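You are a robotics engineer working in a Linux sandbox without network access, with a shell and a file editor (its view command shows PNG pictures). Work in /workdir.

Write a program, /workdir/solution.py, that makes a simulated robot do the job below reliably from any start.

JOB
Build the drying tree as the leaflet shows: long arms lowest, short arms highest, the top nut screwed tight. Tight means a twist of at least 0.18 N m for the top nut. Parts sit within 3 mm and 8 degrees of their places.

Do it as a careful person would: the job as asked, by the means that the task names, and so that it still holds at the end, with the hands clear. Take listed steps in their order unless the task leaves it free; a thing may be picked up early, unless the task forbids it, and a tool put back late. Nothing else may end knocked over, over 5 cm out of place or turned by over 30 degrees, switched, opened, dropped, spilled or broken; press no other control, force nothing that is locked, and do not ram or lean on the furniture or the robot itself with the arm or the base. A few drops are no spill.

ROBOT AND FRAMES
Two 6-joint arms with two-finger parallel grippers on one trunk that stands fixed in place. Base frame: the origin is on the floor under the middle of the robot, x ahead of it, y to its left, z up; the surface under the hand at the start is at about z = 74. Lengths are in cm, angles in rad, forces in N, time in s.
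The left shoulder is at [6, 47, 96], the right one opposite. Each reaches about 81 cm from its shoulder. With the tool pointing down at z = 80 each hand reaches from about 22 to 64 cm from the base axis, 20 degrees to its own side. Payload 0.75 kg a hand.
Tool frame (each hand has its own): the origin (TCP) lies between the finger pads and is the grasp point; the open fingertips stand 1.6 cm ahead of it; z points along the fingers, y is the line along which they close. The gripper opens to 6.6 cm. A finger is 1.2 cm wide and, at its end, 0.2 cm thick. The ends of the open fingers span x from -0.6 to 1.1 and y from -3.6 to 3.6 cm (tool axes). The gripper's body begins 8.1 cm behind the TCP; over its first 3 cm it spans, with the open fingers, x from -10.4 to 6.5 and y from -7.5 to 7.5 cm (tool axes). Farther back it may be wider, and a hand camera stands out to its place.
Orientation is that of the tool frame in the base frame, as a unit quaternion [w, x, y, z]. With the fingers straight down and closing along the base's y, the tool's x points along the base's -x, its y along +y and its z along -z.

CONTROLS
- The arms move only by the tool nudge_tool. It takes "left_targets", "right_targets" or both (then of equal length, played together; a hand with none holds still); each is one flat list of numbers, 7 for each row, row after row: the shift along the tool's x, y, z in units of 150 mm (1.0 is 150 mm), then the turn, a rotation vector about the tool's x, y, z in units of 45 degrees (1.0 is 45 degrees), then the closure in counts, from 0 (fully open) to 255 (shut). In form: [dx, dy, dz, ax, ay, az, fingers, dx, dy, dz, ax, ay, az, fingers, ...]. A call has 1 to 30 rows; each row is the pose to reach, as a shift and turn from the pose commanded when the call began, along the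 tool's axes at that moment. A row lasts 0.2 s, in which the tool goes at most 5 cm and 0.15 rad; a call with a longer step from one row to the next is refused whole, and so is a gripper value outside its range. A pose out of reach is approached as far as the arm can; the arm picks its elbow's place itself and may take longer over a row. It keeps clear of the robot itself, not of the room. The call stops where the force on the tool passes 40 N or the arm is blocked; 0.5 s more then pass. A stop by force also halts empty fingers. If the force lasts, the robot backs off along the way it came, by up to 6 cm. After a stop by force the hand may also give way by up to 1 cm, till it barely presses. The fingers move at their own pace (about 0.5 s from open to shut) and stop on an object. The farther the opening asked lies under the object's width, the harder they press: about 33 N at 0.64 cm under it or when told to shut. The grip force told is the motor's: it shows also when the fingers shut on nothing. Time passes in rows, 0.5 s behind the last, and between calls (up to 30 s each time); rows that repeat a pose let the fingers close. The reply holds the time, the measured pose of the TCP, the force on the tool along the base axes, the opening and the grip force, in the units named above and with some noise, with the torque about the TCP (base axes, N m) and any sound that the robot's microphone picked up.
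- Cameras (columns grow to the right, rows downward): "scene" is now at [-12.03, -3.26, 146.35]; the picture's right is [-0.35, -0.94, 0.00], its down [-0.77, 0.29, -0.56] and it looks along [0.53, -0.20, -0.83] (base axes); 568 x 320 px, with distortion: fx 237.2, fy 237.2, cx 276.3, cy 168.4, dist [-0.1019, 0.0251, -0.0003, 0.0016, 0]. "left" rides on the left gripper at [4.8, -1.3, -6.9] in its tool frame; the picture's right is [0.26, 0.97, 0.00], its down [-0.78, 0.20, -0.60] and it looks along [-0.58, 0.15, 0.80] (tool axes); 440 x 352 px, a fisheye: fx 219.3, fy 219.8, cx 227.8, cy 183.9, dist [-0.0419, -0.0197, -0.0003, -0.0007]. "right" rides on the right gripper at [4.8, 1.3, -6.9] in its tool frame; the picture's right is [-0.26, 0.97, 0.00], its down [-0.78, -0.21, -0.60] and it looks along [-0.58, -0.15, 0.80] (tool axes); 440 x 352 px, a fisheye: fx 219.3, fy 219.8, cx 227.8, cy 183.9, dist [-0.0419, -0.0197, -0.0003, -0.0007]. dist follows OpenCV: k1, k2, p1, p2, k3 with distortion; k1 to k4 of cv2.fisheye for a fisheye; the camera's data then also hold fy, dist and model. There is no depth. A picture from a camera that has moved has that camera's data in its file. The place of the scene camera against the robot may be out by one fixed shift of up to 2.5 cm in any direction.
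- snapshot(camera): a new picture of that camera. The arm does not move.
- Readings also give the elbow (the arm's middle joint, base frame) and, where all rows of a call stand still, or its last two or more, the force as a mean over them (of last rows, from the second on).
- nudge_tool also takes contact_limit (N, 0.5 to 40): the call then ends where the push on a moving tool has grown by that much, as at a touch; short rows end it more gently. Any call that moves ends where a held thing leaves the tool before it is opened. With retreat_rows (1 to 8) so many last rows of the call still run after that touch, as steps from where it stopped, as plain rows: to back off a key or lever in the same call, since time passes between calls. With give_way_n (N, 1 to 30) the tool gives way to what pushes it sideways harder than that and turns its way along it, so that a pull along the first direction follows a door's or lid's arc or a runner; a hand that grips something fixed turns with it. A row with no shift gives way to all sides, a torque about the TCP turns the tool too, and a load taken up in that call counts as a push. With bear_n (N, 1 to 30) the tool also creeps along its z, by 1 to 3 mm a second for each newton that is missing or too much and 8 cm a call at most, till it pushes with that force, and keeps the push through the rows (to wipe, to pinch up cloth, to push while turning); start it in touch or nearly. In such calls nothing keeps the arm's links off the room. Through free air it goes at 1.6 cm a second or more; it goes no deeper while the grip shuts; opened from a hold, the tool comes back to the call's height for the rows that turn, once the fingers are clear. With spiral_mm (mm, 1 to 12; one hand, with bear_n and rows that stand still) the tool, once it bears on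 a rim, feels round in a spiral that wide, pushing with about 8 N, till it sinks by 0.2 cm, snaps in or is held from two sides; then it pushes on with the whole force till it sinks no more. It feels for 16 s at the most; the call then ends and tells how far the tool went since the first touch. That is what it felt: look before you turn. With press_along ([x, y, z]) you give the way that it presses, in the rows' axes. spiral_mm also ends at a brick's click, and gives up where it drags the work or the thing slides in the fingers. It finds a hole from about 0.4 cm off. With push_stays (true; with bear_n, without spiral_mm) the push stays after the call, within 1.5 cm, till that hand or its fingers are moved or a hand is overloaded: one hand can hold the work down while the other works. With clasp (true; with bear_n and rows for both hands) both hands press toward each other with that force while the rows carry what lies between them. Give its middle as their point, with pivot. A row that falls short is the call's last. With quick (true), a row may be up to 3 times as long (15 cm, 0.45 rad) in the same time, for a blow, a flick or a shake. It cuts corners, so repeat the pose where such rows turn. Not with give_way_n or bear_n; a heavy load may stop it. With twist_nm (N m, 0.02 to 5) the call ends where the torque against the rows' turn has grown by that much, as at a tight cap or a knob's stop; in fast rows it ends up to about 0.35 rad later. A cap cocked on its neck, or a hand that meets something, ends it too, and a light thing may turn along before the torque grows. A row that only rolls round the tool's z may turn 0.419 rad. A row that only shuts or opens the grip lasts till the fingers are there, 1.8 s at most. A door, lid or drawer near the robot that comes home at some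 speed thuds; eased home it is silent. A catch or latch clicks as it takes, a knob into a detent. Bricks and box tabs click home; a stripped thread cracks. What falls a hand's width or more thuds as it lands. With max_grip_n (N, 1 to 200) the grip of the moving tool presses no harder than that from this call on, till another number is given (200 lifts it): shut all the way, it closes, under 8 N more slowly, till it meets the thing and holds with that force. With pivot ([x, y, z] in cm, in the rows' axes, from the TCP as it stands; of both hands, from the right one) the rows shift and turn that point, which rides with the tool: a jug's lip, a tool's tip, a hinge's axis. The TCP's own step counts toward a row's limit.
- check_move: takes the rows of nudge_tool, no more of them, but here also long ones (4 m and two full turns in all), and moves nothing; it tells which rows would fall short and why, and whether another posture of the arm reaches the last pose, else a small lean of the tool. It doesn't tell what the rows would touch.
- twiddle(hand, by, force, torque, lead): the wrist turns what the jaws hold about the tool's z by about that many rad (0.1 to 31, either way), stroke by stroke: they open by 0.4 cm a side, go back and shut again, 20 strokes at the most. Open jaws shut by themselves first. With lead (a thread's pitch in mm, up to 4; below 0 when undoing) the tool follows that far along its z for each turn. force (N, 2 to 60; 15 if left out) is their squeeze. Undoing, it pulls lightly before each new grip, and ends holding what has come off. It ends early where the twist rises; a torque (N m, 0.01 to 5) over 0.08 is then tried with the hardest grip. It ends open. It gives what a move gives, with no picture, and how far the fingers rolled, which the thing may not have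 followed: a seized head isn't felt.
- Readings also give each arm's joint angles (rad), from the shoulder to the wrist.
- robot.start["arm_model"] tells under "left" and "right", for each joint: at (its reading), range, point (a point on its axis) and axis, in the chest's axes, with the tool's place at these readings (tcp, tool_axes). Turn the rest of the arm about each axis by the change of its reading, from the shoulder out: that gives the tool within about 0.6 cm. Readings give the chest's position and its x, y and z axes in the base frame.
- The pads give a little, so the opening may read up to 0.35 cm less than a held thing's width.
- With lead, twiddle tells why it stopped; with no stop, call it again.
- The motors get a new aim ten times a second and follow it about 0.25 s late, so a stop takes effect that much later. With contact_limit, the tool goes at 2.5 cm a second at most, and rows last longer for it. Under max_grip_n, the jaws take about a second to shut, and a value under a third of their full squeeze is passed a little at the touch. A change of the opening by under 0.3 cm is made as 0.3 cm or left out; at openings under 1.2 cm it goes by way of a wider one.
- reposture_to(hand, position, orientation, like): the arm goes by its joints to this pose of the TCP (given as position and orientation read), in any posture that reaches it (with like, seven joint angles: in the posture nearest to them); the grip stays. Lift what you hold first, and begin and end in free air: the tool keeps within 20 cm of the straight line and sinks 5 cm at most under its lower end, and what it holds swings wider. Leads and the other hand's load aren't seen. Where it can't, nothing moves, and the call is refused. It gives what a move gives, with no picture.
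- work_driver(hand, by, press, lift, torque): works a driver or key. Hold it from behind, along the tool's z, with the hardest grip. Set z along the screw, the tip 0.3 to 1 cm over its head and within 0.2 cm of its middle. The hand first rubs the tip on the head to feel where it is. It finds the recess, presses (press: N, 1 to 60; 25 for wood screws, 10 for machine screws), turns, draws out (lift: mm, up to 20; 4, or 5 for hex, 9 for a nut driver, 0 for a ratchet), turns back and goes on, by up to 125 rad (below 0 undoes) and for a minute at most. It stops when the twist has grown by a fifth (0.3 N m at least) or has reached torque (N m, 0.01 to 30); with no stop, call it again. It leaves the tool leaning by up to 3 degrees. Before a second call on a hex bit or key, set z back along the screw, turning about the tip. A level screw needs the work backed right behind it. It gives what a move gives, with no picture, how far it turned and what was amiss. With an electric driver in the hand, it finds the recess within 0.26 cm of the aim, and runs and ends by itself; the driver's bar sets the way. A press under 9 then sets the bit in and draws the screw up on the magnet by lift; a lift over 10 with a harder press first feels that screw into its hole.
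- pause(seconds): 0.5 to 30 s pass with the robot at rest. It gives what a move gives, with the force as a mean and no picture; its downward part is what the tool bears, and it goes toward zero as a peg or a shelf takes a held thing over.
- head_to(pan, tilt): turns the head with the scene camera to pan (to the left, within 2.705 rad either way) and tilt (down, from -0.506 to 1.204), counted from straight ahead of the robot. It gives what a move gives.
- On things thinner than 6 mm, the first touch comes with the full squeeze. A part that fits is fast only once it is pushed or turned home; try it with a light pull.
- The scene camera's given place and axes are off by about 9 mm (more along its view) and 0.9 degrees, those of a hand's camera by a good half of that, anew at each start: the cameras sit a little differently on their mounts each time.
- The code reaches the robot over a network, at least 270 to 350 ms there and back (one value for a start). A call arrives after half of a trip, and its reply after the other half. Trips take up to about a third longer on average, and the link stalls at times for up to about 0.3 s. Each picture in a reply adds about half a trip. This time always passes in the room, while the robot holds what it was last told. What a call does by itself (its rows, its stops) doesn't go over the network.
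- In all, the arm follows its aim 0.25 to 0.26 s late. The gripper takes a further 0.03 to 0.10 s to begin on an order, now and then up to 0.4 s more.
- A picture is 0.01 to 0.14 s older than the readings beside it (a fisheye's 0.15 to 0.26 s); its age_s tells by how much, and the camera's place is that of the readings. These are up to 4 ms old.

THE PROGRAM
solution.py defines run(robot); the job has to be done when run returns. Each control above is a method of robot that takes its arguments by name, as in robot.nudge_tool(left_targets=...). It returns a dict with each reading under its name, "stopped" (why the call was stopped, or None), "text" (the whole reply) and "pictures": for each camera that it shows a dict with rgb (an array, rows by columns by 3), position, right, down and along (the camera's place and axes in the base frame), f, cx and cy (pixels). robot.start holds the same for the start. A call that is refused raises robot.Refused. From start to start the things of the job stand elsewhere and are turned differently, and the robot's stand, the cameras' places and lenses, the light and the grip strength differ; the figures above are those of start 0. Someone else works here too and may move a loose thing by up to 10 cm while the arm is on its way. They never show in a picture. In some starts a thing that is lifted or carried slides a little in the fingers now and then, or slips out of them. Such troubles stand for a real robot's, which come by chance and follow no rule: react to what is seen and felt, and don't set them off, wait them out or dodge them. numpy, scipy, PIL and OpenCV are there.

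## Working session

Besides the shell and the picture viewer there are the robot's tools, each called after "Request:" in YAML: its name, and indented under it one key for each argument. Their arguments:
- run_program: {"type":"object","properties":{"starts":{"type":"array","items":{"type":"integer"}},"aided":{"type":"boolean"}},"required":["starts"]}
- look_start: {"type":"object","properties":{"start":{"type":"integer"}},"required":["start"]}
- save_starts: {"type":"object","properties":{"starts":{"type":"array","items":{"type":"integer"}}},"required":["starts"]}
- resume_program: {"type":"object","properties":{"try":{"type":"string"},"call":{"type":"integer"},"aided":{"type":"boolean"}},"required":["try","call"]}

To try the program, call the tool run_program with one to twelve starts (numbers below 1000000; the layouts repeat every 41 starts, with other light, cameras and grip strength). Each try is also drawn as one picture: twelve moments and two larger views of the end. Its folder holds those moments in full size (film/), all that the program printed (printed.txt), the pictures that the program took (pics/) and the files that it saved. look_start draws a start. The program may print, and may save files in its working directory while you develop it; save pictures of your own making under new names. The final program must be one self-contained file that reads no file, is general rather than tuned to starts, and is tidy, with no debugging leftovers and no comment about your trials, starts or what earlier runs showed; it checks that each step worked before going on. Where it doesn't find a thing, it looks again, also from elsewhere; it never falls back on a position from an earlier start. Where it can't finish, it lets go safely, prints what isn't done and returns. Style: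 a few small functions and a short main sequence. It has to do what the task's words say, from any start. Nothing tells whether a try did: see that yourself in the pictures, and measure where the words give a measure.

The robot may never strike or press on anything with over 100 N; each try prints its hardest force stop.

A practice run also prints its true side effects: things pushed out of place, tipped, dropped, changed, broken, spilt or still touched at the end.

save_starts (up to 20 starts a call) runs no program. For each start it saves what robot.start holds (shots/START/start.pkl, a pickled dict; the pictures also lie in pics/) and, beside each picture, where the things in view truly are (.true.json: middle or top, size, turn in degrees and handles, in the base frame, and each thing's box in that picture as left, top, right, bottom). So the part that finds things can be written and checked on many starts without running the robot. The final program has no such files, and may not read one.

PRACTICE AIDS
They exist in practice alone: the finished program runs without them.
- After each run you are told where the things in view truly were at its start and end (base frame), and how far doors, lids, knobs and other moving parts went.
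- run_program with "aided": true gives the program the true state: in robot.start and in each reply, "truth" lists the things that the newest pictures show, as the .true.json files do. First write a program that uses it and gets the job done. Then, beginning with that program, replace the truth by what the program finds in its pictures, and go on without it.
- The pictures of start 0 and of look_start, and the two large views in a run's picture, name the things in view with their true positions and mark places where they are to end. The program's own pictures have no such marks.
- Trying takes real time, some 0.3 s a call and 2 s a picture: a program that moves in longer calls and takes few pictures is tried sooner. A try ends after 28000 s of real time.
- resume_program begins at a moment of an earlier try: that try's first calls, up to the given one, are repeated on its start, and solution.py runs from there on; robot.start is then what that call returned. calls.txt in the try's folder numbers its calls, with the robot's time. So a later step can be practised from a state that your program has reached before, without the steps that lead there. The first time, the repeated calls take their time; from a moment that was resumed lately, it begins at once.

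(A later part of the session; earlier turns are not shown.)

```bash
cd /workdir && cat src/p6_find.py; cat dev/fall.py dev/sviews.py
```

```text
# ------------------------------------------------------------------ finding the parts on the table

CELL, CORNER = 0.4, np.array([16.0, -78.0])
SPOTS = np.moveaxis(np.indices((190, 391)), 0, -1) * CELL + CORNER


def cell_of(points):
    """The indices of the spots that are nearest to some points."""
    return tuple(np.clip(((points[..., :2] - CORNER) / CELL).round().astype(int), 0, np.array(SPOTS.shape[:2]) - 1).T)


def votes(views, known, heights, test, sight=42, doubt=0.4):
    """For each spot at each height, the share of the pictures within sight in which it passes a test; less where they are few."""
    yes, asked = np.zeros((2, len(heights), *SPOTS.shape[:2]))
    for view in views:
        mask, near = view.without(known).clear * (view.colours["black"] < 127), length(SPOTS - view.eye[:2]) < sight
        for k, height in enumerate(heights):
            spots = layer(TABLE + height, SPOTS[near])
            pixels = view.project(spots)
            weight = pick_out(mask, pixels) * np.minimum(1, (30 / length(spots - view.eye)) ** 2)
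            seen, passed = weight > 0, np.zeros(len(spots))
            passed[seen] = test(view, spots[seen], pixels[seen])
            yes[k][near] += weight * passed
            asked[k][near] += weight
    return yes / (asked + doubt)


def coloured(*colours):
    return lambda view, spots, pixels: sum(view.shows(colour, pixels) for colour in colours)


def flanked(way, view, spots, pixels):
    """The test for the axis of a post that points some way: it is pale, with an edge on either side."""
    side = view.project(spots + 1.3 * unit(np.cross(way, spots - view.eye))) - pixels
    step = [length(pick_out(view.rgb, pixels + out + 1.7 * unit(out)) - pick_out(view.rgb, pixels + out - 1.7 * unit(out)))
            for out in (side, -side)]
    return np.sqrt(ramp(step[0], 4, 22) * ramp(step[1], 4, 22)) * view.shows("pale", pixels)


def peaks(share, size, least):
    smooth = ndimage.gaussian_filter(share, size / CELL)
    top = (smooth == ndimage.maximum_filter(smooth, int(3 / CELL))) & (smooth > least)
    return SPOTS[top][np.argsort(-smooth[top])]


def bars(share, heights):
    """The straight runs, longest first, in a volume of votes: their two ends."""
    level, *cell = np.nonzero(share > 0.62)
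    points, chance = np.c_[SPOTS[tuple(cell)], TABLE + heights[level]], np.random.default_rng(0)

    def run(start, way):
        along = (points - start) @ way
        near = np.flatnonzero(length(points - start - along[:, None] * way) < 0.6)
        near = near[np.argsort(along[near])]
        return max(np.split(near, np.flatnonzero(np.diff(along[near]) > 1.0) + 1), key=len)

    while len(points) > 30:
        pairs = points[chance.integers(len(points), size=(1500, 2))]
        pairs = pairs[abs(length(pairs[:, 1] - pairs[:, 0]) - 10) < 6][:150]
        best = max((run(a, unit(b - a)) for a, b in pairs), key=len, default=[])
        if len(best) < 30:
            return
        for _ in range(2):
            middle = points[best].mean(0)
            way = np.linalg.svd(points[best] - middle, full_matrices=False)[2][0]
            best = run(middle, way)
        along = (points - middle) @ way
        first, last = along[best].min(), along[best].max()
        yield middle + first * way, middle + last * way
        points = points[length(points - middle - along.clip(first, last)[:, None] * way) > 1.1]


def best_views(place, views, count):
    seen = [view for view in views if pick_out(view.clear, view.project(place + UP * [[0], [1], [-1]])).any()]
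    return sorted(seen, key=lambda view: length(view.eye - place))[:count]


@cache
def core_of(kind):
    """Points along the middle of an arm's bar, peg and tip."""
    long = SHAPES[kind].high[0, 0]
    return np.array([(x, 0, 0.6) for x in np.arange(-0.3, long - 0.2, 0.3)] + [(0, 0, -z) for z in np.arange(0.3, 1.6, 0.15)]
                    + [(long - 0.46, 0, z) for z in (1.45, 1.6, 1.75)])


def filled(arms, views):
    """For each arm, how much of its core is wood in the pictures; seeing the table there, or being under it, counts against it."""
    cores = [carry(arm.T, core_of(arm.kind)) for arm in arms]
    points = np.vstack(cores)
    wood, table = np.zeros((2, len(points)))
    for view in views:
        pixels = view.project(points)
        weight = pick_out(view.clear, pixels) * np.minimum(1, (30 / length(points - view.eye)) ** 2)
        wood += weight * view.shows("wood", pixels)
        table += weight * (view.shows("pale", pixels) + view.shows("dark", pixels) - view.shows("black", pixels)).clip(0, 1)
    score = ((wood - 3 * table) / (wood + table + 0.5)).clip(-1.5) - 2 * ramp(points[:, 2], TABLE, TABLE - 0.5)
    return np.add.reduceat(score, np.cumsum([0, *map(len, cores[:-1])]))


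def arms_along(middle, way, views):
    """The likeliest ways in which an arm lies along a line."""
    side, found = unit(np.cross(UP, way)), []
    for kind, flip, roll in itertools.product(ARMS, (0, np.pi), np.arange(8) * np.pi / 4):
        T = pose(middle, np.c_[way, side, np.cross(way, side)]) @ spin(2, flip) @ spin(0, roll)
        arms = [Part(kind, T @ pose((slide - SHAPES[kind].middle[0], 0, -0.6))) for slide in np.arange(-11, 12) * 0.3]
        if arms[11].skin[:, 2].min() > TABLE - 0.9:
            found.append(max(zip(filled(arms, views), arms), key=lambda pair: pair[0]))
    return [arm for _, arm in sorted(found, key=lambda pair: -pair[0])]


def likeliest(guesses, views, known):
    """Fits each guess; gives the one that the pictures bear out best, if they do."""
    def merit(guess, reaches, view_leeway):
        its_views = [copy(view) for view in views]
        fit([guess], its_views, [resting_leeway(guess)], view_leeway, known, reaches)
        good, seen = support(guess, its_views, known)
        wood = filled([guess], its_views)[0] if "arm" in guess.kind else 0
        guess.share = good / max(seen, 150) * ("arm" not in guess.kind or wood > 0.72 * len(core_of(guess.kind)))
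        return good - 0.45 * seen + 25 * wood

    if guesses:
        views = best_views(guesses[0].middle, views, 8)
        guesses = sorted(guesses, key=lambda guess: -merit(guess, (6, 3), []))[:3]
        best = max(guesses, key=lambda guess: merit(guess, (3, 2, 1.5), [VIEW_LEEWAY / 3] * len(views)))
        if best.share > 0.45 and Bulk(known).distance(carry(best.T, best.shape.inner)).min() > -0.1:
            return best


def blobs(shape, views, known, free):
    """The spots on a free part of the table at which the pictures show a shape's colour."""
    return peaks(free * votes(views, known, [shape.high[0, -1] / 2], coloured(shape.colour))[0], 0.55 * shape.high[0, 0], 0.35)[:8]


def upright(kinds, views, known, free):
    """For each spot at which a part of these kinds, all of one colour, may stand: some guesses."""
    shape = SHAPES[kinds[0]]
    if "post" in kinds[0]:
        seeds = peaks(free * votes(views, known, (1.5, 4, 6.5), partial(flanked, UP)).mean(0), 0.2, 0.3)[:10]
    else:
        seeds = blobs(shape, views, known, free)
    for seed in seeds:
        yield [Part(kind, pose((*seed, TABLE), yaw * UP)) for kind in kinds for yaw in np.arange(max(shape.turns, 1)) * np.pi / 8]


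def toppled(kinds, views, known, free):
    """For each spot at which a part of these kinds, all of one colour, may have come to lie: some guesses."""
    yaws = np.arange(12) * np.pi / 12
    if "post" in kinds[0]:
        ways = [spin(2, yaw)[:3, 0] for yaw in yaws]
        shares = [votes(views, known, [1.3], partial(flanked, way))[0] for way in ways]
        shares = np.mean([[ndimage.shift(share, far * way[:2] / CELL, order=1) for far in range(-3, 4)]
                          for share, way in zip(shares, ways)], axis=1)
        seeds = [(seed, yaws[shares[(..., *cell_of(seed))].argmax()] + np.array([0, np.pi]))
                 for seed in peaks(free * shares.max(0), 0.2, 0.3)[:10]]
    else:
        seeds = [(seed, 2 * yaws) for seed in blobs(SHAPES[kinds[0]], views, known, free)]
    for seed, its_yaws in seeds:
        lying = [(kind, pose((slide - carry(rest, SHAPES[kind].inner[0])[0], 0, 0)) @ rest @ spin(2, roll))
                 for kind in kinds for rest in rests(kind)[1:] for slide in (-1, 0, 1) for roll in (0, np.pi / 4)[:1 + SHAPES[kind].turns]]
        yield [Part(kind, pose((*seed, 0), yaw * UP) @ T) for kind, T in lying for yaw in its_yaws]


def round_parts(guesses, views, known):
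    """The parts that the pictures bear out, one at the most from each list of guesses, the surest first."""
    found = []
    for some in guesses:
        found += filter(None, [likeliest(some, views, known + found)])
    return sorted(found, key=lambda part: -part.share)


def lying_arms(views, known):
    """The arms along the runs of wood in the pictures; an arm's ends are sought anew till its bar stays where it is."""
    heights = np.arange(0.3, 5.4, 0.5)
    for first, last in bars(votes(views, known, heights, coloured("wood")), heights):
        near = [copy(view) for view in best_views((first + last) / 2, views, 9)]
        for arm in arms_along((first + last) / 2, unit(last - first), near)[:1]:
            fit([arm], near, [leeway(0.5, 0.1)], [VIEW_LEEWAY / 3] * len(near), known, (7, 4, 2.5))
            for count in (5, 3, 3, 3):
                before = arm
                arm = likeliest(arms_along(carry(arm.T, (arm.shape.middle[0], 0, 0.6)), arm.T[:3, 0], near)[:count], views, known)
                if arm is None or arm.kind == before.kind and abs(arm.skin - before.skin).max() < 0.25:
                    break
            yield from filter(None, [arm])


def missing(parts):
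    return Counter(ORDER) - Counter(part.kind for part in parts)


def find_parts(views, known, free=True, groups=("foot", "dish", "hub", "nut", "post", "arm", "arm"), guess=upright):
    """Adds to the known parts those of the missing ones that the pictures show."""
    for group in groups:
        kinds = [kind for kind in SHAPES if group in kind]
        if set(kinds) & set(missing(known)):
            for part in lying_arms(views, known) if group == "arm" else round_parts(guess(kinds, views, known, free), views, known):
                if part.kind in missing(known):
                    known.append(part)
                if not set(kinds) & set(missing(known)):
                    break


def obstacles(views, parts):
    """The racks, and the tall things at the back of the table, each as its top and a map of the distance to it."""
    def patches(share, size, region):
        return ndimage.binary_opening((ndimage.gaussian_filter(share, size / 20) > 0.58) & region, np.ones((size, size)))

    x, y = np.moveaxis(SPOTS, -1, 0)
    rails = patches(votes(views, parts, [1.4], coloured("rack"))[0], 2, (20 < x) & (x < 60) & (abs(y) < 70))
    (groups, count), racks = ndimage.label(ndimage.binary_dilation(rails, np.ones((27, 7)))), np.zeros(x.shape, np.uint8)
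    for group in range(1, count + 1):
        cv2.fillConvexPoly(racks, cv2.convexHull(np.argwhere(rails & (groups == group))[:, ::-1]), 1)
    foreign, mesh = (votes(views, parts, [0], coloured(colour), 62, 0.05)[0] for colour in ("foreign", "mesh"))
    groups, count = ndimage.label(patches(foreign, 9, x > 60) | patches(np.maximum(foreign, mesh), 23, x > 58))
    edged = 1 + np.flatnonzero(ndimage.mean(mesh, groups, np.arange(count) + 1) > 0.15)  # a patch of sunlight is smooth
    return [(TABLE + top, CELL * ndimage.distance_transform_edt(cells == 0))
            for top, cells in ((2.0, racks), (30, np.isin(groups, edged) | (x > 84)))]


def unexplained(views, known):
    """Spots at and near which the pictures show wood or green plastic that is no known part."""
    share = ndimage.maximum_filter(votes(views, known, (0.8, 2.4), coloured("wood", "green")).max(0), int(4 / CELL))
    spots = SPOTS[::5, ::5][share[::5, ::5] > 0.6]
    return layer(TABLE + 2, spots[(20 < spots[:, 0]) & (abs(spots[:, 1]) < 74)])
exec(open('/workdir/dev/lib.py').read())
import re
def after_drop(run):
    L,S,base,at=session(run); n0=int(re.search(r'\[(\d+)\|.*DROPPED',open(f'/workdir/runs/{run}/trace.txt').read()).group(1))
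    sc,_=at(n0); views=[]
    for n in snaps(L,base,n0,9999):
        s,v=at(n); v.hand=sc.hands[v.hand.side=='right']; views.append(v)
    calibrate(sc.hands,sc.parts,views,0.02)
    return L[n0:],sc,views
def zoom(p,views,k=0,r=50,s=2):
    v=[v for v in best_views(p.middle,views,9) if pick_out(v.clear,v.project(p.skin)).mean()>.9][k]; u,w=v.project(p.middle); u=int(np.clip(u,r,440-r)); w=int(np.clip(w,r,352-r))
    return overlay(v,[p],s=s,box=(u-r,w-r,u+r,w+r),mask=False)
if __name__=='__main__':
  ims=[]
  for s in sys.argv[1:]:
    L,sc,views=after_drop(f'036_start{s}'); k=len(sc.parts); t=time.process_time()
    find_parts(views,sc.parts,sc.free); k2=len(sc.parts); t1=time.process_time()
    find_parts(views,sc.parts,sc.free,("hub","nut","post"),toppled)
    print(s,f'{t1-t:.0f}+{time.process_time()-t1:.0f}s',dict(missing(sc.parts)),[x for x in compare(sc.parts,L) if 'tilt 90/90' not in x])
    for i,p in enumerate(sc.parts[k:],k): print('   ',p.kind,'U' if i<k2 else 'T',p.middle,'up',p.T[2,2].round(2),'share',p.share.round(2)); ims.append(zoom(p,views))
    del L,views
  mont(ims,5)
exec(open('/workdir/dev/lib.py').read())
def sviews(run):
    L,S,base,at=session(run)
    import re
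    end=int(re.search(r'\[(\d+)\|.*surveyed',open(f'/workdir/runs/{run}/trace.txt').read()).group(1))
    sc,_=at(end); views=[]
    for n in snaps(L,base,1,end):
        s,v=at(n); v.hand=sc.hands[v.hand.side=='right']; v.place(); views.append(v)
    return L,sc,views
if __name__=='__main__':
  ims=[]
  for run in ('034_start16','034_start14','034_start12'):
    L,sc,views=sviews(run)
    G=np.moveaxis(np.indices((200,500)),0,-1)*.44+[8,-110]
    acc=np.zeros((200,500,3)); wt=np.zeros((200,500))+1e-9
    for v in views:
        s=layer(TABLE,G.reshape(-1,2)); px=v.project(s); w=(pick_out(v.clear,px)*(30/length(s-v.eye))**6).reshape(wt.shape)
        acc+=w[...,None]*pick_out(v.rgb,px).reshape(acc.shape); wt+=w
    im=np.ascontiguousarray(np.uint8((acc/wt[...,None]).clip(0,255))[...,::-1])
    im=cv2.resize(im,None,fx=2,fy=2)
    for y in (-90,-78,-66,66,78,90): c=int((y+110)/.44*2); im[:,c]=(0,0,255)
    ims.append(im[::-1,::-1]); del L,views
  cv2.imwrite('/workdir/tmp/a.png',np.vstack(ims))
```

```bash
cd /workdir && cat src/p7_scene.py src/p8a_grips.py
```

```text
# ------------------------------------------------------------------ keeping clear of things

PLATE_EDGE, PLATE_TOP = 19.0, 83.5  # the plate that carries the arms
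SIDE = 90.0  # the hands stay within this to the left and right, clear of the wall and the next table
NOTHING = np.zeros((0, 4))
BLANKET = (TABLE + 13, np.zeros(SPOTS.shape[:2]))  # covers parts whose place is not known
HIGH = TABLE + 18  # the tool passes over every loose part at this height
BASES = np.array(beads([6], (-47, 47), (86, 93), 10.5))


class Scene:
    """The hands and all that is known of the table: the parts, and other things as (top, distance map)."""

    def __init__(self, robot):
        self.robot = robot
        self.hands = [Hand(robot, "left"), Hand(robot, "right")]
        self.hands[0].fellow, self.hands[1].fellow = self.hands[::-1]
        self.parts, self.tree, self.tight = [], [], False
        self.planned = []  # the finished tree; while the foot is not at its site, also the way there
        self.tries = Counter()
        self.things = [(TABLE + 30, (66 - SPOTS[..., 0]).clip(0))]
        self.chance = np.random.default_rng(0)

    @property
    def loose(self):
        """The parts that lie about."""
        return [part for part in self.parts if part not in self.tree + [hand.held for hand in self.hands]]

    @property
    def free(self):
        """The map of the spots that are not in or next to a tall thing."""
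        return self.things[-1][1] > 1.5

    @property
    def holder(self):
        return next((hand for hand in self.hands if hand.held), None)

    def nearest_hand(self, part):
        return min(self.hands, key=lambda hand: length(hand.shoulder - part.middle))

    def imagined(self, parts=(), without=(), things=()):
        """The scene as it would be with some more parts and things, and without some parts."""
        scene = copy(self)
        scene.parts, scene.things = [part for part in self.parts if part not in without] + [*parts], self.things + [*things]
        return scene

    def look(self, hand):
        """A picture from a hand's camera; what the hand holds is masked out, but shows in the picture's `inside`."""
        view = View(self.robot.snapshot(camera=hand.side)["pictures"][hand.side], hand, hand.fellow.balls())
        if hand.held:
            view, inside = view.without([hand.held]), view.riding()
            view.inside = inside
        return view


class Space:
    """Where one arm may go while the other stands still, or is as given; at first as the hand is now."""

    def __init__(self, scene, hand, ignore=(), other=None):
        self.scene, self.hand = scene, hand
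        self.bulk = Bulk([part for part in scene.parts if part is not hand.held and part not in ignore])
        self.other = hand.fellow.balls() if other is None else other
        self.width, self.load = hand.width, carry(hand.hold, hand.held.shape.skin) if hand.held else NOTHING[:, :3]

    def fitted(self, width, load=NOTHING[:, :3]):
        """The same space for a hand with its jaws at some width and some points between them."""
        space = copy(self)
        space.width, space.load = min(width, OPEN), load
        return space

    def gaps(self, balls, table=True):
        points, cell = balls[:, :3], cell_of(balls)
        x, y, z = points.T
        gaps = [z - TABLE * table, SIDE - abs(y), np.maximum(x - PLATE_EDGE, z - PLATE_TOP), self.bulk.distance(points)]
        gaps += [np.hypot(distance[cell], (z - top).clip(0)) for top, distance in self.scene.things]
        if len(self.other):
            gaps.append((cdist(points, self.other[:, :3]) - self.other[:, 3]).min(1))
        return np.minimum.reduce(gaps) - balls[:, 3]

    def clearance(self, q):
        """How near the arm, or its load, comes to anything; far below zero if the posture is out of reach."""
        if self.hand.room(q) < -0.03:
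            return -9.0
        balls = self.hand.balls(q, self.width)
        load = layer(0.1, carry(tool_at(self.hand.side, q), self.load))
        outer, own = np.r_[balls[:-14], load], np.r_[balls[-9:], BASES]
        itself = (cdist(outer[:, :3], own[:, :3]) - own[:, 3] - outer[:, 3:]).min()
        return min(self.gaps(np.r_[balls[:-3], load]).min(), itself)

    def advance(self, start, end, margin):
        """How far the straight way from one posture to another keeps the margin, as a share of it."""
        far, safe, done = abs(end - start) @ [70, 70, 50, 28, 38, 20] + 1e-9, 0.0, 0.0
        while safe < far:
            spare = self.clearance(start + (end - start) * done / far) - margin
            if spare < 0:
                break
            safe, done = done, min(done + max(1.5 * spare, 0.8), far)
        return safe / far

    def route(self, goal, margin):
        """Postures that lead to the goal, a long way high up; the margin is given up only where there is no other way."""
        long = length(gap(self.hand.tool, tool_at(self.hand.side, goal))[:2]) > 13
        first, last = (self.way_out(q, margin, long) for q in (self.hand.read.clip(JOINT_LOW, JOINT_HIGH) + self.hand.offset, goal))
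        if self.clearance(first[-1]) < 0.1:
            first = self.least_bad_way_out(first[-1])
        for share in (1, 0.7, 0.4):
            its_margin = min(share * margin, *(self.clearance(end[-1]) - 0.05 for end in (first, last)))
            if its_margin > 0 and (middle := self.search(first[-1], last[-1], its_margin)):
                return first[1:] + self.shortened(middle, its_margin) + last[-2::-1]
        raise NoWay(f"no free way for the {self.hand.side} hand")

    def way_out(self, q, margin, climb):
        """From a posture that is low or near something, a straight move to one that is not."""
        tight, T = self.clearance(q), tool_at(self.hand.side, q)
        ways = (UP, unit(UP - T[:3, 2]), -T[:3, 2], *np.eye(3)[:2], *-np.eye(3)[:2])
        steps = [way * (HIGH - T[2, 3]) / way[2] for way in ways if climb and way[2] > 0.5 and T[2, 3] < HIGH - 2]
        for step in steps + [far * way for far in (2, 4, 7) for way in ways if tight < margin + 0.6 * climb]:
            end = joints_for(self.hand.side, pose(step) @ T)
            if self.clearance(end) > margin * (1 + 0.3 * climb) and self.advance(q, end, min(tight, 1) - 0.15) == 1:
                return [q, end]
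        return [q]

    def least_bad_way_out(self, q):
        """From a posture that seems to touch something, the straight move that frees it best."""
        T = tool_at(self.hand.side, q)
        ends = [self.hand.toward(pose(far * unit(UP - lean * T[:3, 2] + aside)) @ T)
                for far in (4, 8) for lean in (0, 3) for aside in (0, *np.eye(3)[:2], *-np.eye(3)[:2])]
        ends += [end + self.scene.chance.normal(0, (0.03, 0.06, 0.06, 0.1, 0.1, 0.2)) for end in ends * 4]
        return [q, max(map(self.hand.reachable, ends),
                       key=lambda end: sum(min(self.clearance(between), 0.5) for between in np.linspace(q, end, 9)))]

    def search(self, start, goal, margin):
        """A free way between two postures: straight, over things, or by two trees of random steps that grow together."""
        def grow(tree, aim):
            path = min(tree, key=lambda path: length(path[-1] - aim))
            share = self.advance(path[-1], aim, margin)
            if share == 1 or share * length(aim - path[-1]) > 0.08:
                tree.append(path + [aim if share == 1 else path[-1] + 0.8 * share * (aim - path[-1])])
                return tree[-1][-1]

        for lift in np.outer((0, 0.1, 0.2, 0.35, 0.5), np.eye(6)[1]):
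            path = [start, start - lift, goal - lift, goal]
            if all(self.advance(a, b, margin) == 1 for a, b in zip(path, path[1:])):
                return path
        chance, side, trees, new = self.scene.chance, self.hand.side, [[[start]], [[goal]]], goal
        for turn in range(500):
            tree = trees[turn % 2]
            if new is not None and grow(tree, new) is new:
                return trees[0][-1] + trees[1][-1][-2::-1]
            place = chance.uniform((20, -65, 90), (55, 10, 125)) * MIRROR[side].diagonal()[:3]
            aims = (joints_for(side, looking(place, chance.uniform(-3, 3), *chance.normal(0, 0.6, 2))),
                    tree[chance.integers(len(tree))][-1] + chance.normal(0, (0.3, 0.3, 0.3, 0.6, 0.5, 0.8)))
            new = grow(tree, aims[chance.integers(2)])

    def shortened(self, path, margin):
        for skip in range(len(path) - 1, 1, -1):
            for k in range(len(path) - skip):
                if self.advance(path[k], path[k + skip], margin) == 1:
                    return self.shortened(path[:k + 1] + path[k + skip:], margin)
        return path[1:]


def travel(scene, hand, goal, margin=2.0):
    for posture in Space(scene, hand).route(goal, margin):
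        hand.follow([posture])


def park(scene, hand):
    """Takes a hand out to its own side."""
    mirror = MIRROR[hand.side]
    for height in (100, 108):
        q = joints_for(hand.side, mirror @ looking((32, -60, height), -0.4) @ mirror)
        if abs(q - hand.q).max() < 0.1:
            return
        if Space(scene, hand).clearance(q) > 2:
            return travel(scene, hand, q)


# ------------------------------------------------------------------ choosing where to look from

GAZE = spin(1, 0.3)  # turns the tool so that the picture's free middle points along z


def insight(view, T, spots, bulk):
    """What a picture from the camera pose T tells of each spot: a 3 x 3 information matrix."""
    sight = spots - T[:3, 3]
    seen = pick_out(view.clear, view.project(spots, T)) * ~bulk.hides(spots, T[:3, 3], 0).any(1)
    way = unit(sight)
    return (seen * np.minimum(1, (22 / length(sight)) ** 2))[:, None, None] * (np.eye(3) - way[:, None] * way[..., None])


def facing(scene, hand, spots, distances, rises=(0.7, 1.5)):
    """Random tool poses from which the camera looks at one of the spots."""
    chance = scene.chance
    for _ in range(6000):
        gaze = looking(spots[chance.integers(len(spots))], chance.uniform(-np.pi, np.pi), np.pi / 2 - chance.uniform(*rises))
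        yield gaze @ pose((0, 0, -chance.uniform(*distances))) @ spin(2, chance.normal(0, 0.5)) @ GAZE @ pose(-hand.mount[:3, 3])


def viewpoints(scene, hand, spots, count, poses, known, margin, apart):
    """Those postures for some tool poses from which the camera adds most to what known pictures tell of the spots."""
    space, choices = Space(scene, hand), []
    blank = known[0] if hand.held and known else hand.blank
    for T in poses:
        q = joints_for(hand.side, T)
        eye = T @ hand.mount
        if hand.room(q) > 0.08 and eye[0, 3] > PLATE_EDGE and space.clearance(q) > margin:
            sight = insight(blank, eye, spots, space.bulk)
            way = unit(spots - eye[:3, 3])
            along = np.einsum("sk,bk->sb", way, space.other[:, :3] - eye[:3, 3]).clip(0, length(spots - eye[:3, 3])[:, None])
            blocked = (length(eye[:3, 3] + along[..., None] * way[:, None] - space.other[:, :3]) < space.other[:, 3] + 0.5).any(1)
            choices.append((q, sight * ~blocked[:, None, None], eye[:3, 3]))
            if len(choices) >= 120 + 30 * count:
                break
    told, chosen = sum((insight(view, view.T, spots, space.bulk) for view in known), 0.15 * np.eye(3)), []
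    while choices and len(chosen) < count:
        q, sight, eye = max(choices, key=lambda choice: np.log(np.linalg.det(told + choice[1])).mean())
        told, chosen = told + sight, chosen + [q]
        choices = [choice for choice in choices if length(choice[2] - eye) > apart]
    return chosen


def look_over(scene, hand, spots, count, poses=None, known=(), margin=3.0, apart=10.0):
    """Pictures of some spots from several sides."""
    poses = poses or facing(scene, hand, spots, (24, 32))
    postures, views = viewpoints(scene, hand, spots, count, poses, known, margin, apart), []
    while postures:
        with suppress(NoWay):
            travel(scene, hand, postures.pop(np.argmin([abs(q - hand.q).max() for q in postures])), 0.7 * margin)
            views.append(scene.look(hand))
    return views


def look_round(scene, spots, count, known=()):
    """Pictures of some spots on the table, from high up; each hand takes its own side and the middle."""
    views = []
    for hand in scene.hands:
        hand.jaws(OPEN)
        park(scene, hand)
    for hand in scene.hands:
        own = spots[carry(MIRROR[hand.side], spots)[:, 1] < 20]
        if len(own) > 0.2 * len(spots):
            views += look_over(scene.imagined(things=[BLANKET]), hand, own, count, known=[*known, *views])
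            park(scene, hand)
    return views


# ------------------------------------------------------------------ keeping track of the parts

WHOLE_TABLE = layer(TABLE + 1.5, np.mgrid[22:76:4, -74:75:4].reshape(2, -1).T)


def survey(scene):
    """Calibrates the hands and finds all parts and obstacles; what is unclear is looked at again."""
    hands, parts, views = scene.hands, scene.parts, look_round(scene, WHOLE_TABLE, 13)
    for hand in hands:
        own = [view for view in views if view.hand is hand]
        hand.white, hand.vivid = palette(own)
        hand.mount = true_mount(own)
    rough_offsets(hands, views)
    find_parts(views, parts, groups=("foot", "dish", "hub"))
    calibrate(hands, parts, views, 0.5)
    for _ in range(3):
        parts[:] = [part for part in parts if "arm" not in part.kind]
        spots = unexplained(views, parts)
        views += look_round(scene, np.r_[spots[spots[:, 0] < 68], WHOLE_TABLE[::3]], 6, views)
        calibrate(hands, parts, views, 0.2)
        scene.things = obstacles(views, parts)
        find_parts(views, parts, scene.free)
        if not missing(parts):
            break
    calibrate(hands, parts, views, 0.2)
    scene.things = obstacles(views, parts)


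def find_tree(scene, views):
    """Corrects the pose of the tree, which may have been pushed."""
    tree, about = scene.tree, scene.tree[0].T[:3, 3]
    guesses = [nudged(np.eye(4), about, np.r_[found.T[:2, 3] - about[:2], 0, turn * UP])
               for found in round_parts(upright([tree[:2][-1].kind], views, scene.loose, scene.free), views, scene.loose)[:1]
               for turn in np.arange(-4, 4) * np.pi / 16]
    best = refit(tree, best_views(about, views, 5), tied(tree, about, leeway((1, 1, 0.2), (0.01, 0.01, 0.2))), scene.parts,
                 guesses=guesses, view_leeway=VIEW_LEEWAY)
    for part, found in zip(tree, best.parts if best.share > 0.4 else ()):
        part.T = found.T


def look_again(scene, place=None):
    """Looks round a place, then over the whole table: forgets the loose parts that have gone and finds the missing ones."""
    near = [] if place is None else [(WHOLE_TABLE[length(WHOLE_TABLE[:, :2] - place[:2]) < 15], 5)]
    for spots, count in [*near, (WHOLE_TABLE, 13)]:
        views = look_round(scene, spots, count) if len(spots) else []
        shown = [part for part in scene.loose if views and cdist(spots, [part.middle]).min() < 10]
        if shown:
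            calibrate(scene.hands, shown, views, 0.02, scene.tree)
        if scene.tree and len(best_views(scene.tree[0].middle, views, 3)) == 3:
            find_tree(scene, views)
        for part in shown:
            good, seen = support(part, best_views(part.middle, views, 6), scene.parts)
            if good < 0.4 * seen - 10:
                scene.parts.remove(part)
        find_parts(views, scene.parts, scene.free)
        find_parts(views, scene.parts, scene.free, ("hub", "nut", "post"), toppled)
        if views and not missing(scene.parts):
            break


# ------------------------------------------------------------------ ways to hold a part

SPARE = 1.6  # how much wider than a part the jaws open to take it

# For each round part: height of the pads, width there, directions, and whether it is fitted by this seat.
SEATS = {"foot": [(2.2, 2.6, 16, True)], "dish": [(1.3, 3.6, 16, True)], "hub": [(1.15, 5.9, 8, True)],
         "post": [(9.5, 1.2, 4, True), (2.0, 2.6, 16, False), (5.5, 2.6, 16, False)],
         "top post": [(8.95, 1.2, 4, True), (2.0, 2.6, 16, False), (5.5, 2.6, 16, False)],
         "nut": [(2.55, 3.3, 16, False), (0.9, 2.3, 16, False)]}


class Grip:
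    """A part's pose in the tool's frame, its width there, and whether it can be fitted when held so."""

    def __init__(self, hold, width, fits):
        self.hold, self.width, self.fits = hold, width, fits


def seats(kind):
    """Where the pads may lie: a frame along whose y they close, the width, the tool's tilts, and if it is for fitting."""
    slight, every = np.arange(-4, 5) * 0.2, np.arange(-15, 17) * np.pi / 16
    if "arm" in kind:
        long = SHAPES[kind].high[0, 0]
        yield pose((0.5, 0, 0.85)), 1.2, slight, True
        for along, roll, flip in itertools.product((3, 5.5, long - 6.5, long - 3.2), range(4), (0, np.pi)):
            yield pose((along, 0, 0.6)) @ spin(0, roll * np.pi / 2) @ pose((0, 0, 0.25), (0, 0, flip)), 1.2, slight, False
    for height, width, count, fits in SEATS.get(kind, ()):
        for frame in (pose((0, 0, height), (0, 0, 2 * np.pi * k / count)) for k in range(count)):
            yield frame, width, every, fits
            if kind == "hub":  # by its near end, for a longer reach
                yield frame @ pose((-0.9, 0, 0.1)), width, [-0.8, -0.95], False
            if kind == "nut" and width > 3:  # to be screwed on, it must be held from straight above
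                yield frame, width, [0], True


@cache
def grips(kind):
    found = []
    for frame, width, tilts, fits in seats(kind):
        gripper = gripper_balls(width)
        gripper = np.r_[gripper, gripper * [1, -1, 1, 1]][np.tile(gripper[:, 2] < 0, 2)]
        for tilt in tilts:
            hold = inverse(frame @ DOWN @ spin(1, tilt) @ pose(-PAD))
            if (Bulk([Part(kind, hold)]).distance(gripper[:, :3]) - gripper[:, 3]).min() > -0.15:
                found.append(Grip(hold, width, fits and abs(tilt) < 0.81))
    return found


def backed(T, far):
    """A tool pose drawn back along its fingers."""
    return T @ pose((0, 0, -far))


def strain(space, poses, margins, room=0.0):
    """How awkward it is to be at some tool poses in turn: leaning, near a joint's limit or near things."""
    total = 0.0
    for T, margin in zip(poses, margins):
        q = joints_for(space.hand.side, T)
        if space.hand.room(q) < room or (spare := space.clearance(q) - margin) < 0:
            return np.inf
        total += 2 * max(0.25 - space.hand.room(q), 0) + 0.15 * max(1 - spare, 0)
    return total + 2 * (1 + poses[0][2, 2])


def pickings(scene, part):
    """The ways to pick a part up, easiest first: (strain, hand, grip)."""
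    ways, lying = [], part.surfaced
    for hand in scene.hands:
        space = Space(scene, hand, [part], NOTHING)
        for grip in grips(part.kind):
            T = lying @ inverse(grip.hold)
            if T[2, 2] < -0.5:
                poses = T, backed(T, 4.5), raised(T, 3)
                ways.append((strain(space.fitted(grip.width + SPARE), poses, (0.03, 0.7, 0.3)), hand, grip))
    return sorted((way for way in ways if way[0] < np.inf), key=lambda way: way[0])


def placing(space, grip, hold, goals, mouth, slack):
    """The strain of fitting a part that is held so, and the index of the goal at which it is least."""
    tools, margins = [goal @ inverse(hold) for goal in goals], np.array([0.05, 0.3, 0.8]) - slack
    return min((strain(space.fitted(grip.width + 1), (T, backed(T, 3), raised(T, mouth + 1.5)), margins, 0.08 - slack / 7), k)
               for k, T in enumerate(tools))


def room_between(hand, hold, width, taken):
    """How far a hand's gripper is from the other's, when that takes the same part with a grip."""
    own = gripper_balls(width + 1) @ MIRROR[hand.side]
    its = gripper_balls(min(taken.width + SPARE, OPEN)) @ MIRROR[hand.side] * [1, -1, 1, 1]
    return (cdist(carry(inverse(hold), own[:, :3]), carry(inverse(taken.hold), its[:, :3])) - own[:, 3:] - its[:, 3]).min()


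def meetings(scene, giver, wanted):
    """Handovers to some grips of the other hand, over the table's middle: (strain, the giver's posture, grip). Low ones are easier."""
    taker, part, chance = giver.fellow, giver.held, scene.chance
    giving, leaving, taking = Space(scene, giver, other=NOTHING), Space(scene, giver), Space(scene, taker, [part])
    for _ in range(20000):
        place, grip = chance.uniform((30, -32, 82), (58, 32, 124)), wanted[chance.integers(len(wanted))]
        T = looking(place, chance.uniform(-np.pi, np.pi), *chance.normal(0, 0.55, 2)) @ pose(-carry(grip.hold, part.shape.middle))
        G = T @ grip.hold @ inverse(giver.hold)
        if taker.room(its := joints_for(taker.side, T)) > 0.12 and giver.room(q := joints_for(giver.side, G)) > 0.12 and giving.clearance(q) > 3:
            taking.other, leaving.other = giver.balls(q), taker.balls(its, grip.width)
            total = strain(taking.fitted(grip.width + SPARE), (T, backed(T, 4.5)), (0.6, 1.0))
            if total < np.inf and leaving.fitted(giver.width + SPARE).clearance(joints_for(giver.side, backed(G, 4))) > 1:
                yield total + 0.04 * place[2] - 0.03 * min(giving.clearance(q), 8), q, grip
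```

```bash
cd /workdir && cat src/p8b_handling.py
```

```text
# ------------------------------------------------------------------ taking and passing a part

def lookalikes(part):
    """Moves after which most of a part's edges lie where they did."""
    slides = [pose((far, 0, 0)) for far in (-1.6, -0.8, 0.8, 1.6) if "arm" in part.kind]
    turns = [spin(2, k * np.pi / 8) for k in (-1, 1, 2) if part.shape.turns == 4]
    return [part.T @ move @ inverse(part.T) for move in slides + turns]


def find_near(scene, part, views, its_leeway):
    """Corrects a part's pose by some pictures from close by; the newest of them must show it, too."""
    guesses = [nudged(np.eye(4), part.middle, step) for step in scene.chance.multivariate_normal(np.zeros(6), its_leeway, 24)]
    best = refit([part], views, its_leeway, scene.parts, lookalikes(part), guesses)
    if best.share < 0.42 or not best.still_there:
        raise Lost(part, "is not where it was seen")
    part.T = best.parts[0].T


def close_views(scene, hand, spots, first, margin):
    """A picture of some spots, with two more from a little aside."""
    asides = [hand.tool @ pose(step) for step in scene.chance.uniform((-5, -5, -4), (5, 5, 1), (600, 3))]
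    return [first] + look_over(scene, hand, spots + 0.2 * unit(first.eye - spots), 2, asides, [first], margin, apart=3)


def examine(scene, hand, part, its_leeway):
    """Corrects the pose of the part before a hand, by pictures from there and from aside; gives the pictures."""
    first = scene.look(hand)
    find_near(scene, part, [first], its_leeway)
    views = close_views(scene, hand, part.skin, first, 1.8)
    find_near(scene, part, views, its_leeway)
    return views


def squared(hold, grip):
    """The pose nearest to a hold in which the part lies flat between the pads."""
    return nudged(grip.hold, PAD, screw(pose(-PAD) @ hold @ inverse(grip.hold) @ pose(PAD)) * [1, 0, 1, 0, 1, 0])


def take(scene, hand, part, grip, its_leeway):
    """Looks at a part from close by, closes the jaws on it and checks that they hold it."""
    def before(far):
        posture = joints_for(hand.side, part.surfaced @ inverse(grip.hold))
        if Space(scene, hand, [part]).fitted(grip.width + SPARE).clearance(posture) < -0.3:
            raise NoWay(f"the {part.kind} cannot be taken as it lies now")
        return backed(part.T @ inverse(grip.hold), far)

    if hand.closure:
        hand.jaws(OPEN, max_grip_n=200)
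    travel(scene, hand, joints_for(hand.side, before(4.5)))
    views = examine(scene, hand, part, its_leeway)
    if length(gap(hand.tool, before(4.5)) * [1, 1, 1, 8, 8, 8]) > 2:
        travel(scene, hand, joints_for(hand.side, before(4.5)), 1.2)
    hand.closure = 255 * max(1 - (grip.width + SPARE) / OPEN, 0)
    hand.glide(before(2.4), speed=0.6)
    find_near(scene, part, views + [scene.look(hand)], its_leeway)
    hand.glide(before(1.0), speed=0.6)
    if hand.settle(before(0) @ pose(PAD), pose(PAD)):
        hand.jaws(0)
    if abs(hand.width + 0.09 - grip.width) > min(0.1 + 0.06 * grip.width, 0.3):
        hand.jaws(grip.width + SPARE)
        hand.glide(backed(hand.tool, 4), speed=1)
        raise Lost(part, "was missed by the jaws")
    hand.held, hand.grip, hand.hold = part, grip, squared(inverse(hand.tool) @ part.T, grip)


def let_go(hand, spare=1.0, far=3.5):
    """Opens the jaws a little and draws back."""
    hand.held = None
    hand.relax()
    hand.jaws(hand.grip.width + spare)
    hand.glide(backed(hand.tool, far), speed=0.8)


def take_from_table(scene, hand, part, grip):
    scene.tries.update([(part, hand), (part, hand, grip)])
    park(scene, hand.fellow)
    take(scene, hand, part, grip, leeway((0.8, 0.8, 0.25), (0.02, 0.02, 0.1)))


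def check_hold(scene, hand, views):
    """Measures how the part sits in the jaws, if the pictures show that."""
    part = Part(hand.held.kind, squared(hand.hold, hand.grip))
    about_pads = tied([part], PAD, leeway((0.25, 0.02, 0.25), (0, 0.15, 0)), 0.3)
    guesses = [nudged(np.eye(4), PAD, step) for step in scene.chance.normal(0, (0.5, 0, 0.5, 0, 0.25, 0), (25, 6))]
    best = refit([part], [view.inside for view in views], about_pads, (), lookalikes(part) * ("arm" in part.kind), guesses)
    hand.hold = (best.parts[0] if best.share > 0.42 else part).T
    hand.held.T = hand.tool @ hand.hold


def best_meeting(scene, giver, work):
    """The giver's posture and the other hand's grip for an easy handover after which the least work is left."""
    taker, part = giver.fellow, giver.held
    wanted = [grip for grip in grips(part.kind) if work(grip) < HOPELESS and room_between(giver, giver.hold, giver.width, grip) > 0.8]
    for _, group in itertools.groupby(sorted(wanted, key=work), lambda grip: work(grip) // HANDOVER):
        if ways := list(itertools.islice(meetings(scene, giver, list(group)), 50)):
            return min(ways, key=lambda way: way[0] + work(way[2]) + scene.tries[part, taker, way[2]])[1:]


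def hand_over(scene, giver, work):
    """Passes the held part to the other hand; tells whether it did."""
    taker, part = giver.fellow, giver.held
    for _ in range(3):
        park(scene, taker)
        check_hold(scene, giver, [scene.look(giver)])
        posture, grip = best_meeting(scene, giver, work) or (None, None)
        if grip is None:
            break
        scene.tries[part, taker, grip] += 1
        try:
            travel(scene, giver, posture)
            check_hold(scene, giver, [scene.look(giver)])
            take(scene, taker, part, grip, leeway(0.5, 0.03))
        except (Lost, NoWay):
            if not giver.held:
                raise
            continue
        let_go(giver, SPARE)
        park(scene, giver)
        return True
    return False


# ------------------------------------------------------------------ fitting a part onto another

SEARCH = [(0, 0)] * 2 + [0.1 * np.sqrt(1 + 0.7 * k) * spin(2, 2.4 * k)[:2, 0] for k in range(30)]


def places_on(base, kind):
    """Where a part belongs on its base, in every way that it fits; the nut belongs where its thread takes."""
    if "arm" in kind:
        return HOLES
    height = {"dish": 1.2, "hub": 7.5, "nut": 10.3}.get(kind, 3.0 if base.kind == "foot" else 9.5)
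    count = SHAPES[kind].turns or 12
    return [pose((0, 0, height), (0, 0, ("post" in kind) * np.pi / 4 + 2 * np.pi * k / count)) for k in range(count)]


def mouths_of(base, kind):
    """How high over its place a part meets each rim that it has to pass, the highest first."""
    tops = base.shape.high[::-1, -1] - places_on(base, kind)[0][2, 3]
    return [1.8] if "arm" in kind else list(tops[tops > 0.5])


def stem_at(scene, seat):
    """The parts of the tree's stem that are next to a point."""
    return [part for part in scene.tree if "arm" not in part.kind and Bulk([part]).distance(seat[None]) < 2]


def stem_views(scene, hand, seat, first):
    """Pictures of the stem round a seat."""
    spots = np.vstack([part.skin for part in stem_at(scene, seat)])
    return close_views(scene, hand, spots[(length(spots[:, :2] - seat[:2]) < 3.5) & (spots[:, 2] > seat[2] - 0.45)], first, 1.1)


def measure_stem(scene, hand, base, place, views):
    """Corrects the tree's pose by some pictures of the stem round a place."""
    seat = (base.T @ place)[:3, 3]
    group, others = stem_at(scene, seat), [part for part in scene.parts if part is not hand.held]
    best = refit(group, views, tied(group, seat, leeway((0.6, 0.6, 0.3), (0.025, 0.025, 0.05))), others,
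                 lookalikes(base) * (base.kind == "foot"), map(pose, scene.chance.normal(0, (1, 1, 0), (16, 3))))
    if best.share < 0.4:
        raise Lost(base, "is not where it was seen")
    moved = pose((best.parts[group.index(base)].T @ place)[:3, 3] - seat)
    for part in scene.tree:
        part.T = best.parts[group.index(part)].T if part in group else moved @ part.T


def line_up(scene, hand, base, place, mouth):
    """Takes the held part over its place, and measures it and, unless it is the dish and hides all, its base."""
    travel(scene, hand, joints_for(hand.side, raised(base.T @ place @ inverse(hand.hold), mouth + 1.5)))
    view = scene.look(hand)
    check_hold(scene, hand, [view])
    if hand.held.kind != "dish":
        view.clear = view.inside.without([Part(hand.held.kind, hand.hold)]).clear
        views = stem_views(scene, hand, (base.T @ place)[:3, 3], view)
        measure_stem(scene, hand, base, place, views)
        check_hold(scene, hand, views)
    travel(scene, hand, joints_for(hand.side, raised(base.T @ place @ inverse(hand.hold), mouth + 1.2)), 0.6)


def height_over(goal, hand):
    return (inverse(goal) @ hand.held.T)[2, 3]


def peck(hand, aim):
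    """Lifts the held part clear of a rim, sets it straight and lowers it onto an aim; gives where it stops, seen from there."""
    for lead in 0.013 + 0.005 * np.arange(6):
        if height_over(aim, hand) < 0.3:
            hand.dip(aim, hand.hold, -0.45, lead)
    if length(gap(hand.held.T, aim)[3:5]) > 0.045:
        hand.glide(aim @ pose((0, 0, 0.6)), hand.hold, speed=0.3)
    hand.dip(aim, hand.hold, 0.7, wiggle=0.04)
    return (inverse(aim) @ hand.held.T)[:3, 3]


def slide(hand, goal, wiggles=(0, 0.05, 0.05)):
    """Lowers the held part along the goal's axis; where it sticks, it is wiggled and pushed harder."""
    stalls = 0
    while stalls < 3 and (left := height_over(goal, hand)) > (0.08 if stalls == 0 else -0.3):
        aside = (inverse(goal) @ hand.held.T)[:2, 3] / 2
        to = goal @ pose((*aside, max(left - 0.7, -0.2 if stalls == 0 else left - 0.3)))
        aims = [hand.reachable(hand.toward(to @ spin(2, wiggles[stalls] * way) @ inverse(hand.hold)))
                for way in ((0, 1, 1, 0, -1, -1, 0, 0.5, -0.5, 0, 0) if stalls else (0, 0, 0))]
        lead = FRICTION * np.tanh((aims[-1] - hand.q) / 0.003) + hand.effort(-UP * (1 + 2.5 * stalls), hand.hold)
        hand.play([(hand.q + aims[0]) / 2 + lead] + [aim + lead for aim in aims], pressing=True)
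        stalls = stalls + 1 if left - height_over(goal, hand) < 0.1 else 0


def sinks(hand, mouth, level):
    """Urges the held part on where it has begun to drop over a rim; tells whether it gets below a level."""
    here = (inverse(mouth) @ hand.held.T)[:3, 3]
    hand.dip(mouth @ pose(here), hand.hold, 0.5, wiggle=0.04)
    if height_over(mouth, hand) > level:
        slide(hand, mouth @ pose((*here[:2], level - 0.2)), (0, 0.05, 0.11))
    return height_over(mouth, hand) < level


def thread(hand, mouth):
    """Pecks about with the held part till it drops over a rim; tells whether it did."""
    hand.glide(mouth @ pose((0, 0, 0.6)), hand.hold, speed=0.3)
    heights, level, strays = [], -0.95, 0
    if hand.held.kind == "nut":  # it drops so little that the stud's tip has to be felt first
        heights.append(peck(hand, mouth @ pose((0, 0.6, 0)))[2])
        level = heights[0] - 0.36
    for aside in SEARCH[:32 if hand.held.kind == "dish" else 14]:
        rim = np.clip(np.percentile(heights or [0.1], 75), -0.5, 0.5)
        *astray, height = peck(hand, mouth @ pose((*aside, rim)))
        if height < -0.18 and sinks(hand, mouth, level):
            return length(gap(mouth, hand.held.T)[:2]) < 0.75
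        heights.append(rim + height)
        strays += length(astray) > 0.6 or height > 0.6
        if strays > 2:
            break
    return False


def height_left(scene, part, base, place, views):
    """How high a part that was let go sits over its place, measured against the stem; and how well it is borne out there."""
    seat = (base.T @ place)[:3, 3]
    group = [part, *stem_at(scene, seat)]
    together = tied(group, seat, leeway(0.3, 0.03))
    together[:6, :6] += tied([part], seat, leeway((0.01, 0.01, 0.3), 0.03))
    trials = [Trial(group, [base.T @ place @ pose((0, 0, height)), *(other.T for other in group[1:])], views, together, scene.parts, reach)
              for height, reach in ((0, 4), (0, 9), (0.6, 9), (1.4, 9), (2.4, 9))]
    best = max(trials, key=lambda trial: trial.merit + 4 * len(views) * (trial in trials[:2]))
    part.T = best.parts[0].T
    return (inverse(best.parts[group.index(base)].T @ place) @ part.T)[2, 3], best.shares[0]


def push_home(scene, hand, base, place):
    """Slides the held part down to its place and lets go; if it sits higher then, it is taken again. Tells whether it is home."""
    part = hand.held
    for _ in range(2):
        slide(hand, base.T @ place)
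        felt = height_over(base.T @ place, hand)
        let_go(hand)
        views = [scene.look(hand)]
        seen, share = height_left(scene, part, base, place, views)
        if abs(seen) > 0.17 or share < 0.55:
            views = stem_views(scene, hand, (base.T @ place)[:3, 3], views[0])
            if share < 0.55:
                measure_stem(scene, hand, base, place, views)
            seen, share = height_left(scene, part, base, place, views)
        if share < 0.4 or seen < -0.5:
            raise Lost(part, "has not stayed on the tree")
        if min(seen, np.average([seen, felt], weights=[len(views), 1.5])) < 0.26:
            return True
        take(scene, hand, part, hand.grip, leeway(0.15, 0.02))
    return False


def put_on(scene, hand, base, place):
    """Fits the held part and tells whether that worked; if it is still in the hand, it is lifted clear again."""
    mouths = mouths_of(base, hand.held.kind)
    line_up(scene, hand, base, place, mouths[0])
    try:
        if not all(thread(hand, base.T @ place @ pose((0, 0, mouth))) for mouth in mouths):
            return False
        if hand.held.kind != "nut":
            return push_home(scene, hand, base, place)
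        stroke(hand)
        let_go(hand, OPEN, OVER_NUT)
        return True
    finally:
        if hand.held:
            hand.glide(raised(hand.held.T, mouths[0] + 1.3 - height_over(base.T @ place, hand)), hand.hold, speed=0.3)


# ------------------------------------------------------------------ screwing the nut down

STROKE = 2.0  # the wrist rolls so far to either side
OVER_NUT = 1.7  # the hand lifts so far to roll back
TIGHT = 0.37  # N m; less the wrist's friction, this is still well over the twist that is asked for


def stroke(hand):
    """Turns the nut with a light grip as far as the wrist goes; tells whether it ran free."""
    hand.held = None
    hand.jaws(0, max_grip_n=10)
    return hand.width > 3 and hand.roll(np.clip(STROKE - hand.rolled, 0.1, 2 * STROKE), twist_nm=0.12)


def tighten(hand):
    """Turns the nut with a firm grip, in small steps; tells whether it has come tight."""
    hand.jaws(0, max_grip_n=200)
    twists = [0]
    while len(twists) < 70 and min(twists[-2:]) < TIGHT and hand.width > 3:
        hand.roll(0.015)
        twists.append(hand.twist)
    return min(twists[-2:]) >= TIGHT and hand.width > 3


def reach_round(scene, hand, nut, margin):
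    """Sets the open jaws round the nut's knob, rolled back for a stroke; tells whether they got there."""
    def pads(height):
        x, y, _ = nut.middle - hand.shoulder
        return looking(carry(nut.T, 2.6 * UP) + height * UP, np.arctan2(y, x) + STROKE)

    travel(scene, hand, hand.toward(pads(OVER_NUT) @ pose(-PAD)), margin)
    find_near(scene, nut, [scene.look(hand)], leeway((0.8, 0.8, 0.15), 0.02))
    hand.glide(pads(1.3), pose(PAD))
    hand.glide(pads(0.5), pose(PAD))
    return hand.settle(pads(0), pose(PAD))


def screw_down(scene):
    """Runs the nut down its thread, stroke by stroke, and tightens it when it has met the hub."""
    nut, hub, free = scene.tree[-1], scene.tree[-6], True
    hand = scene.nearest_hand(nut)
    for count in range(24):
        if reach_round(scene, hand, nut, 1.2 if count else 2):
            down = not free and (count > 11 or (inverse(hub.T) @ nut.T)[2, 3] < 2.3)
            scene.tight = down and tighten(hand)
            free = not scene.tight and stroke(hand)
        let_go(hand, OPEN, OVER_NUT)
        if scene.tight:
            return
    raise Trouble("the nut does not come tight")
```

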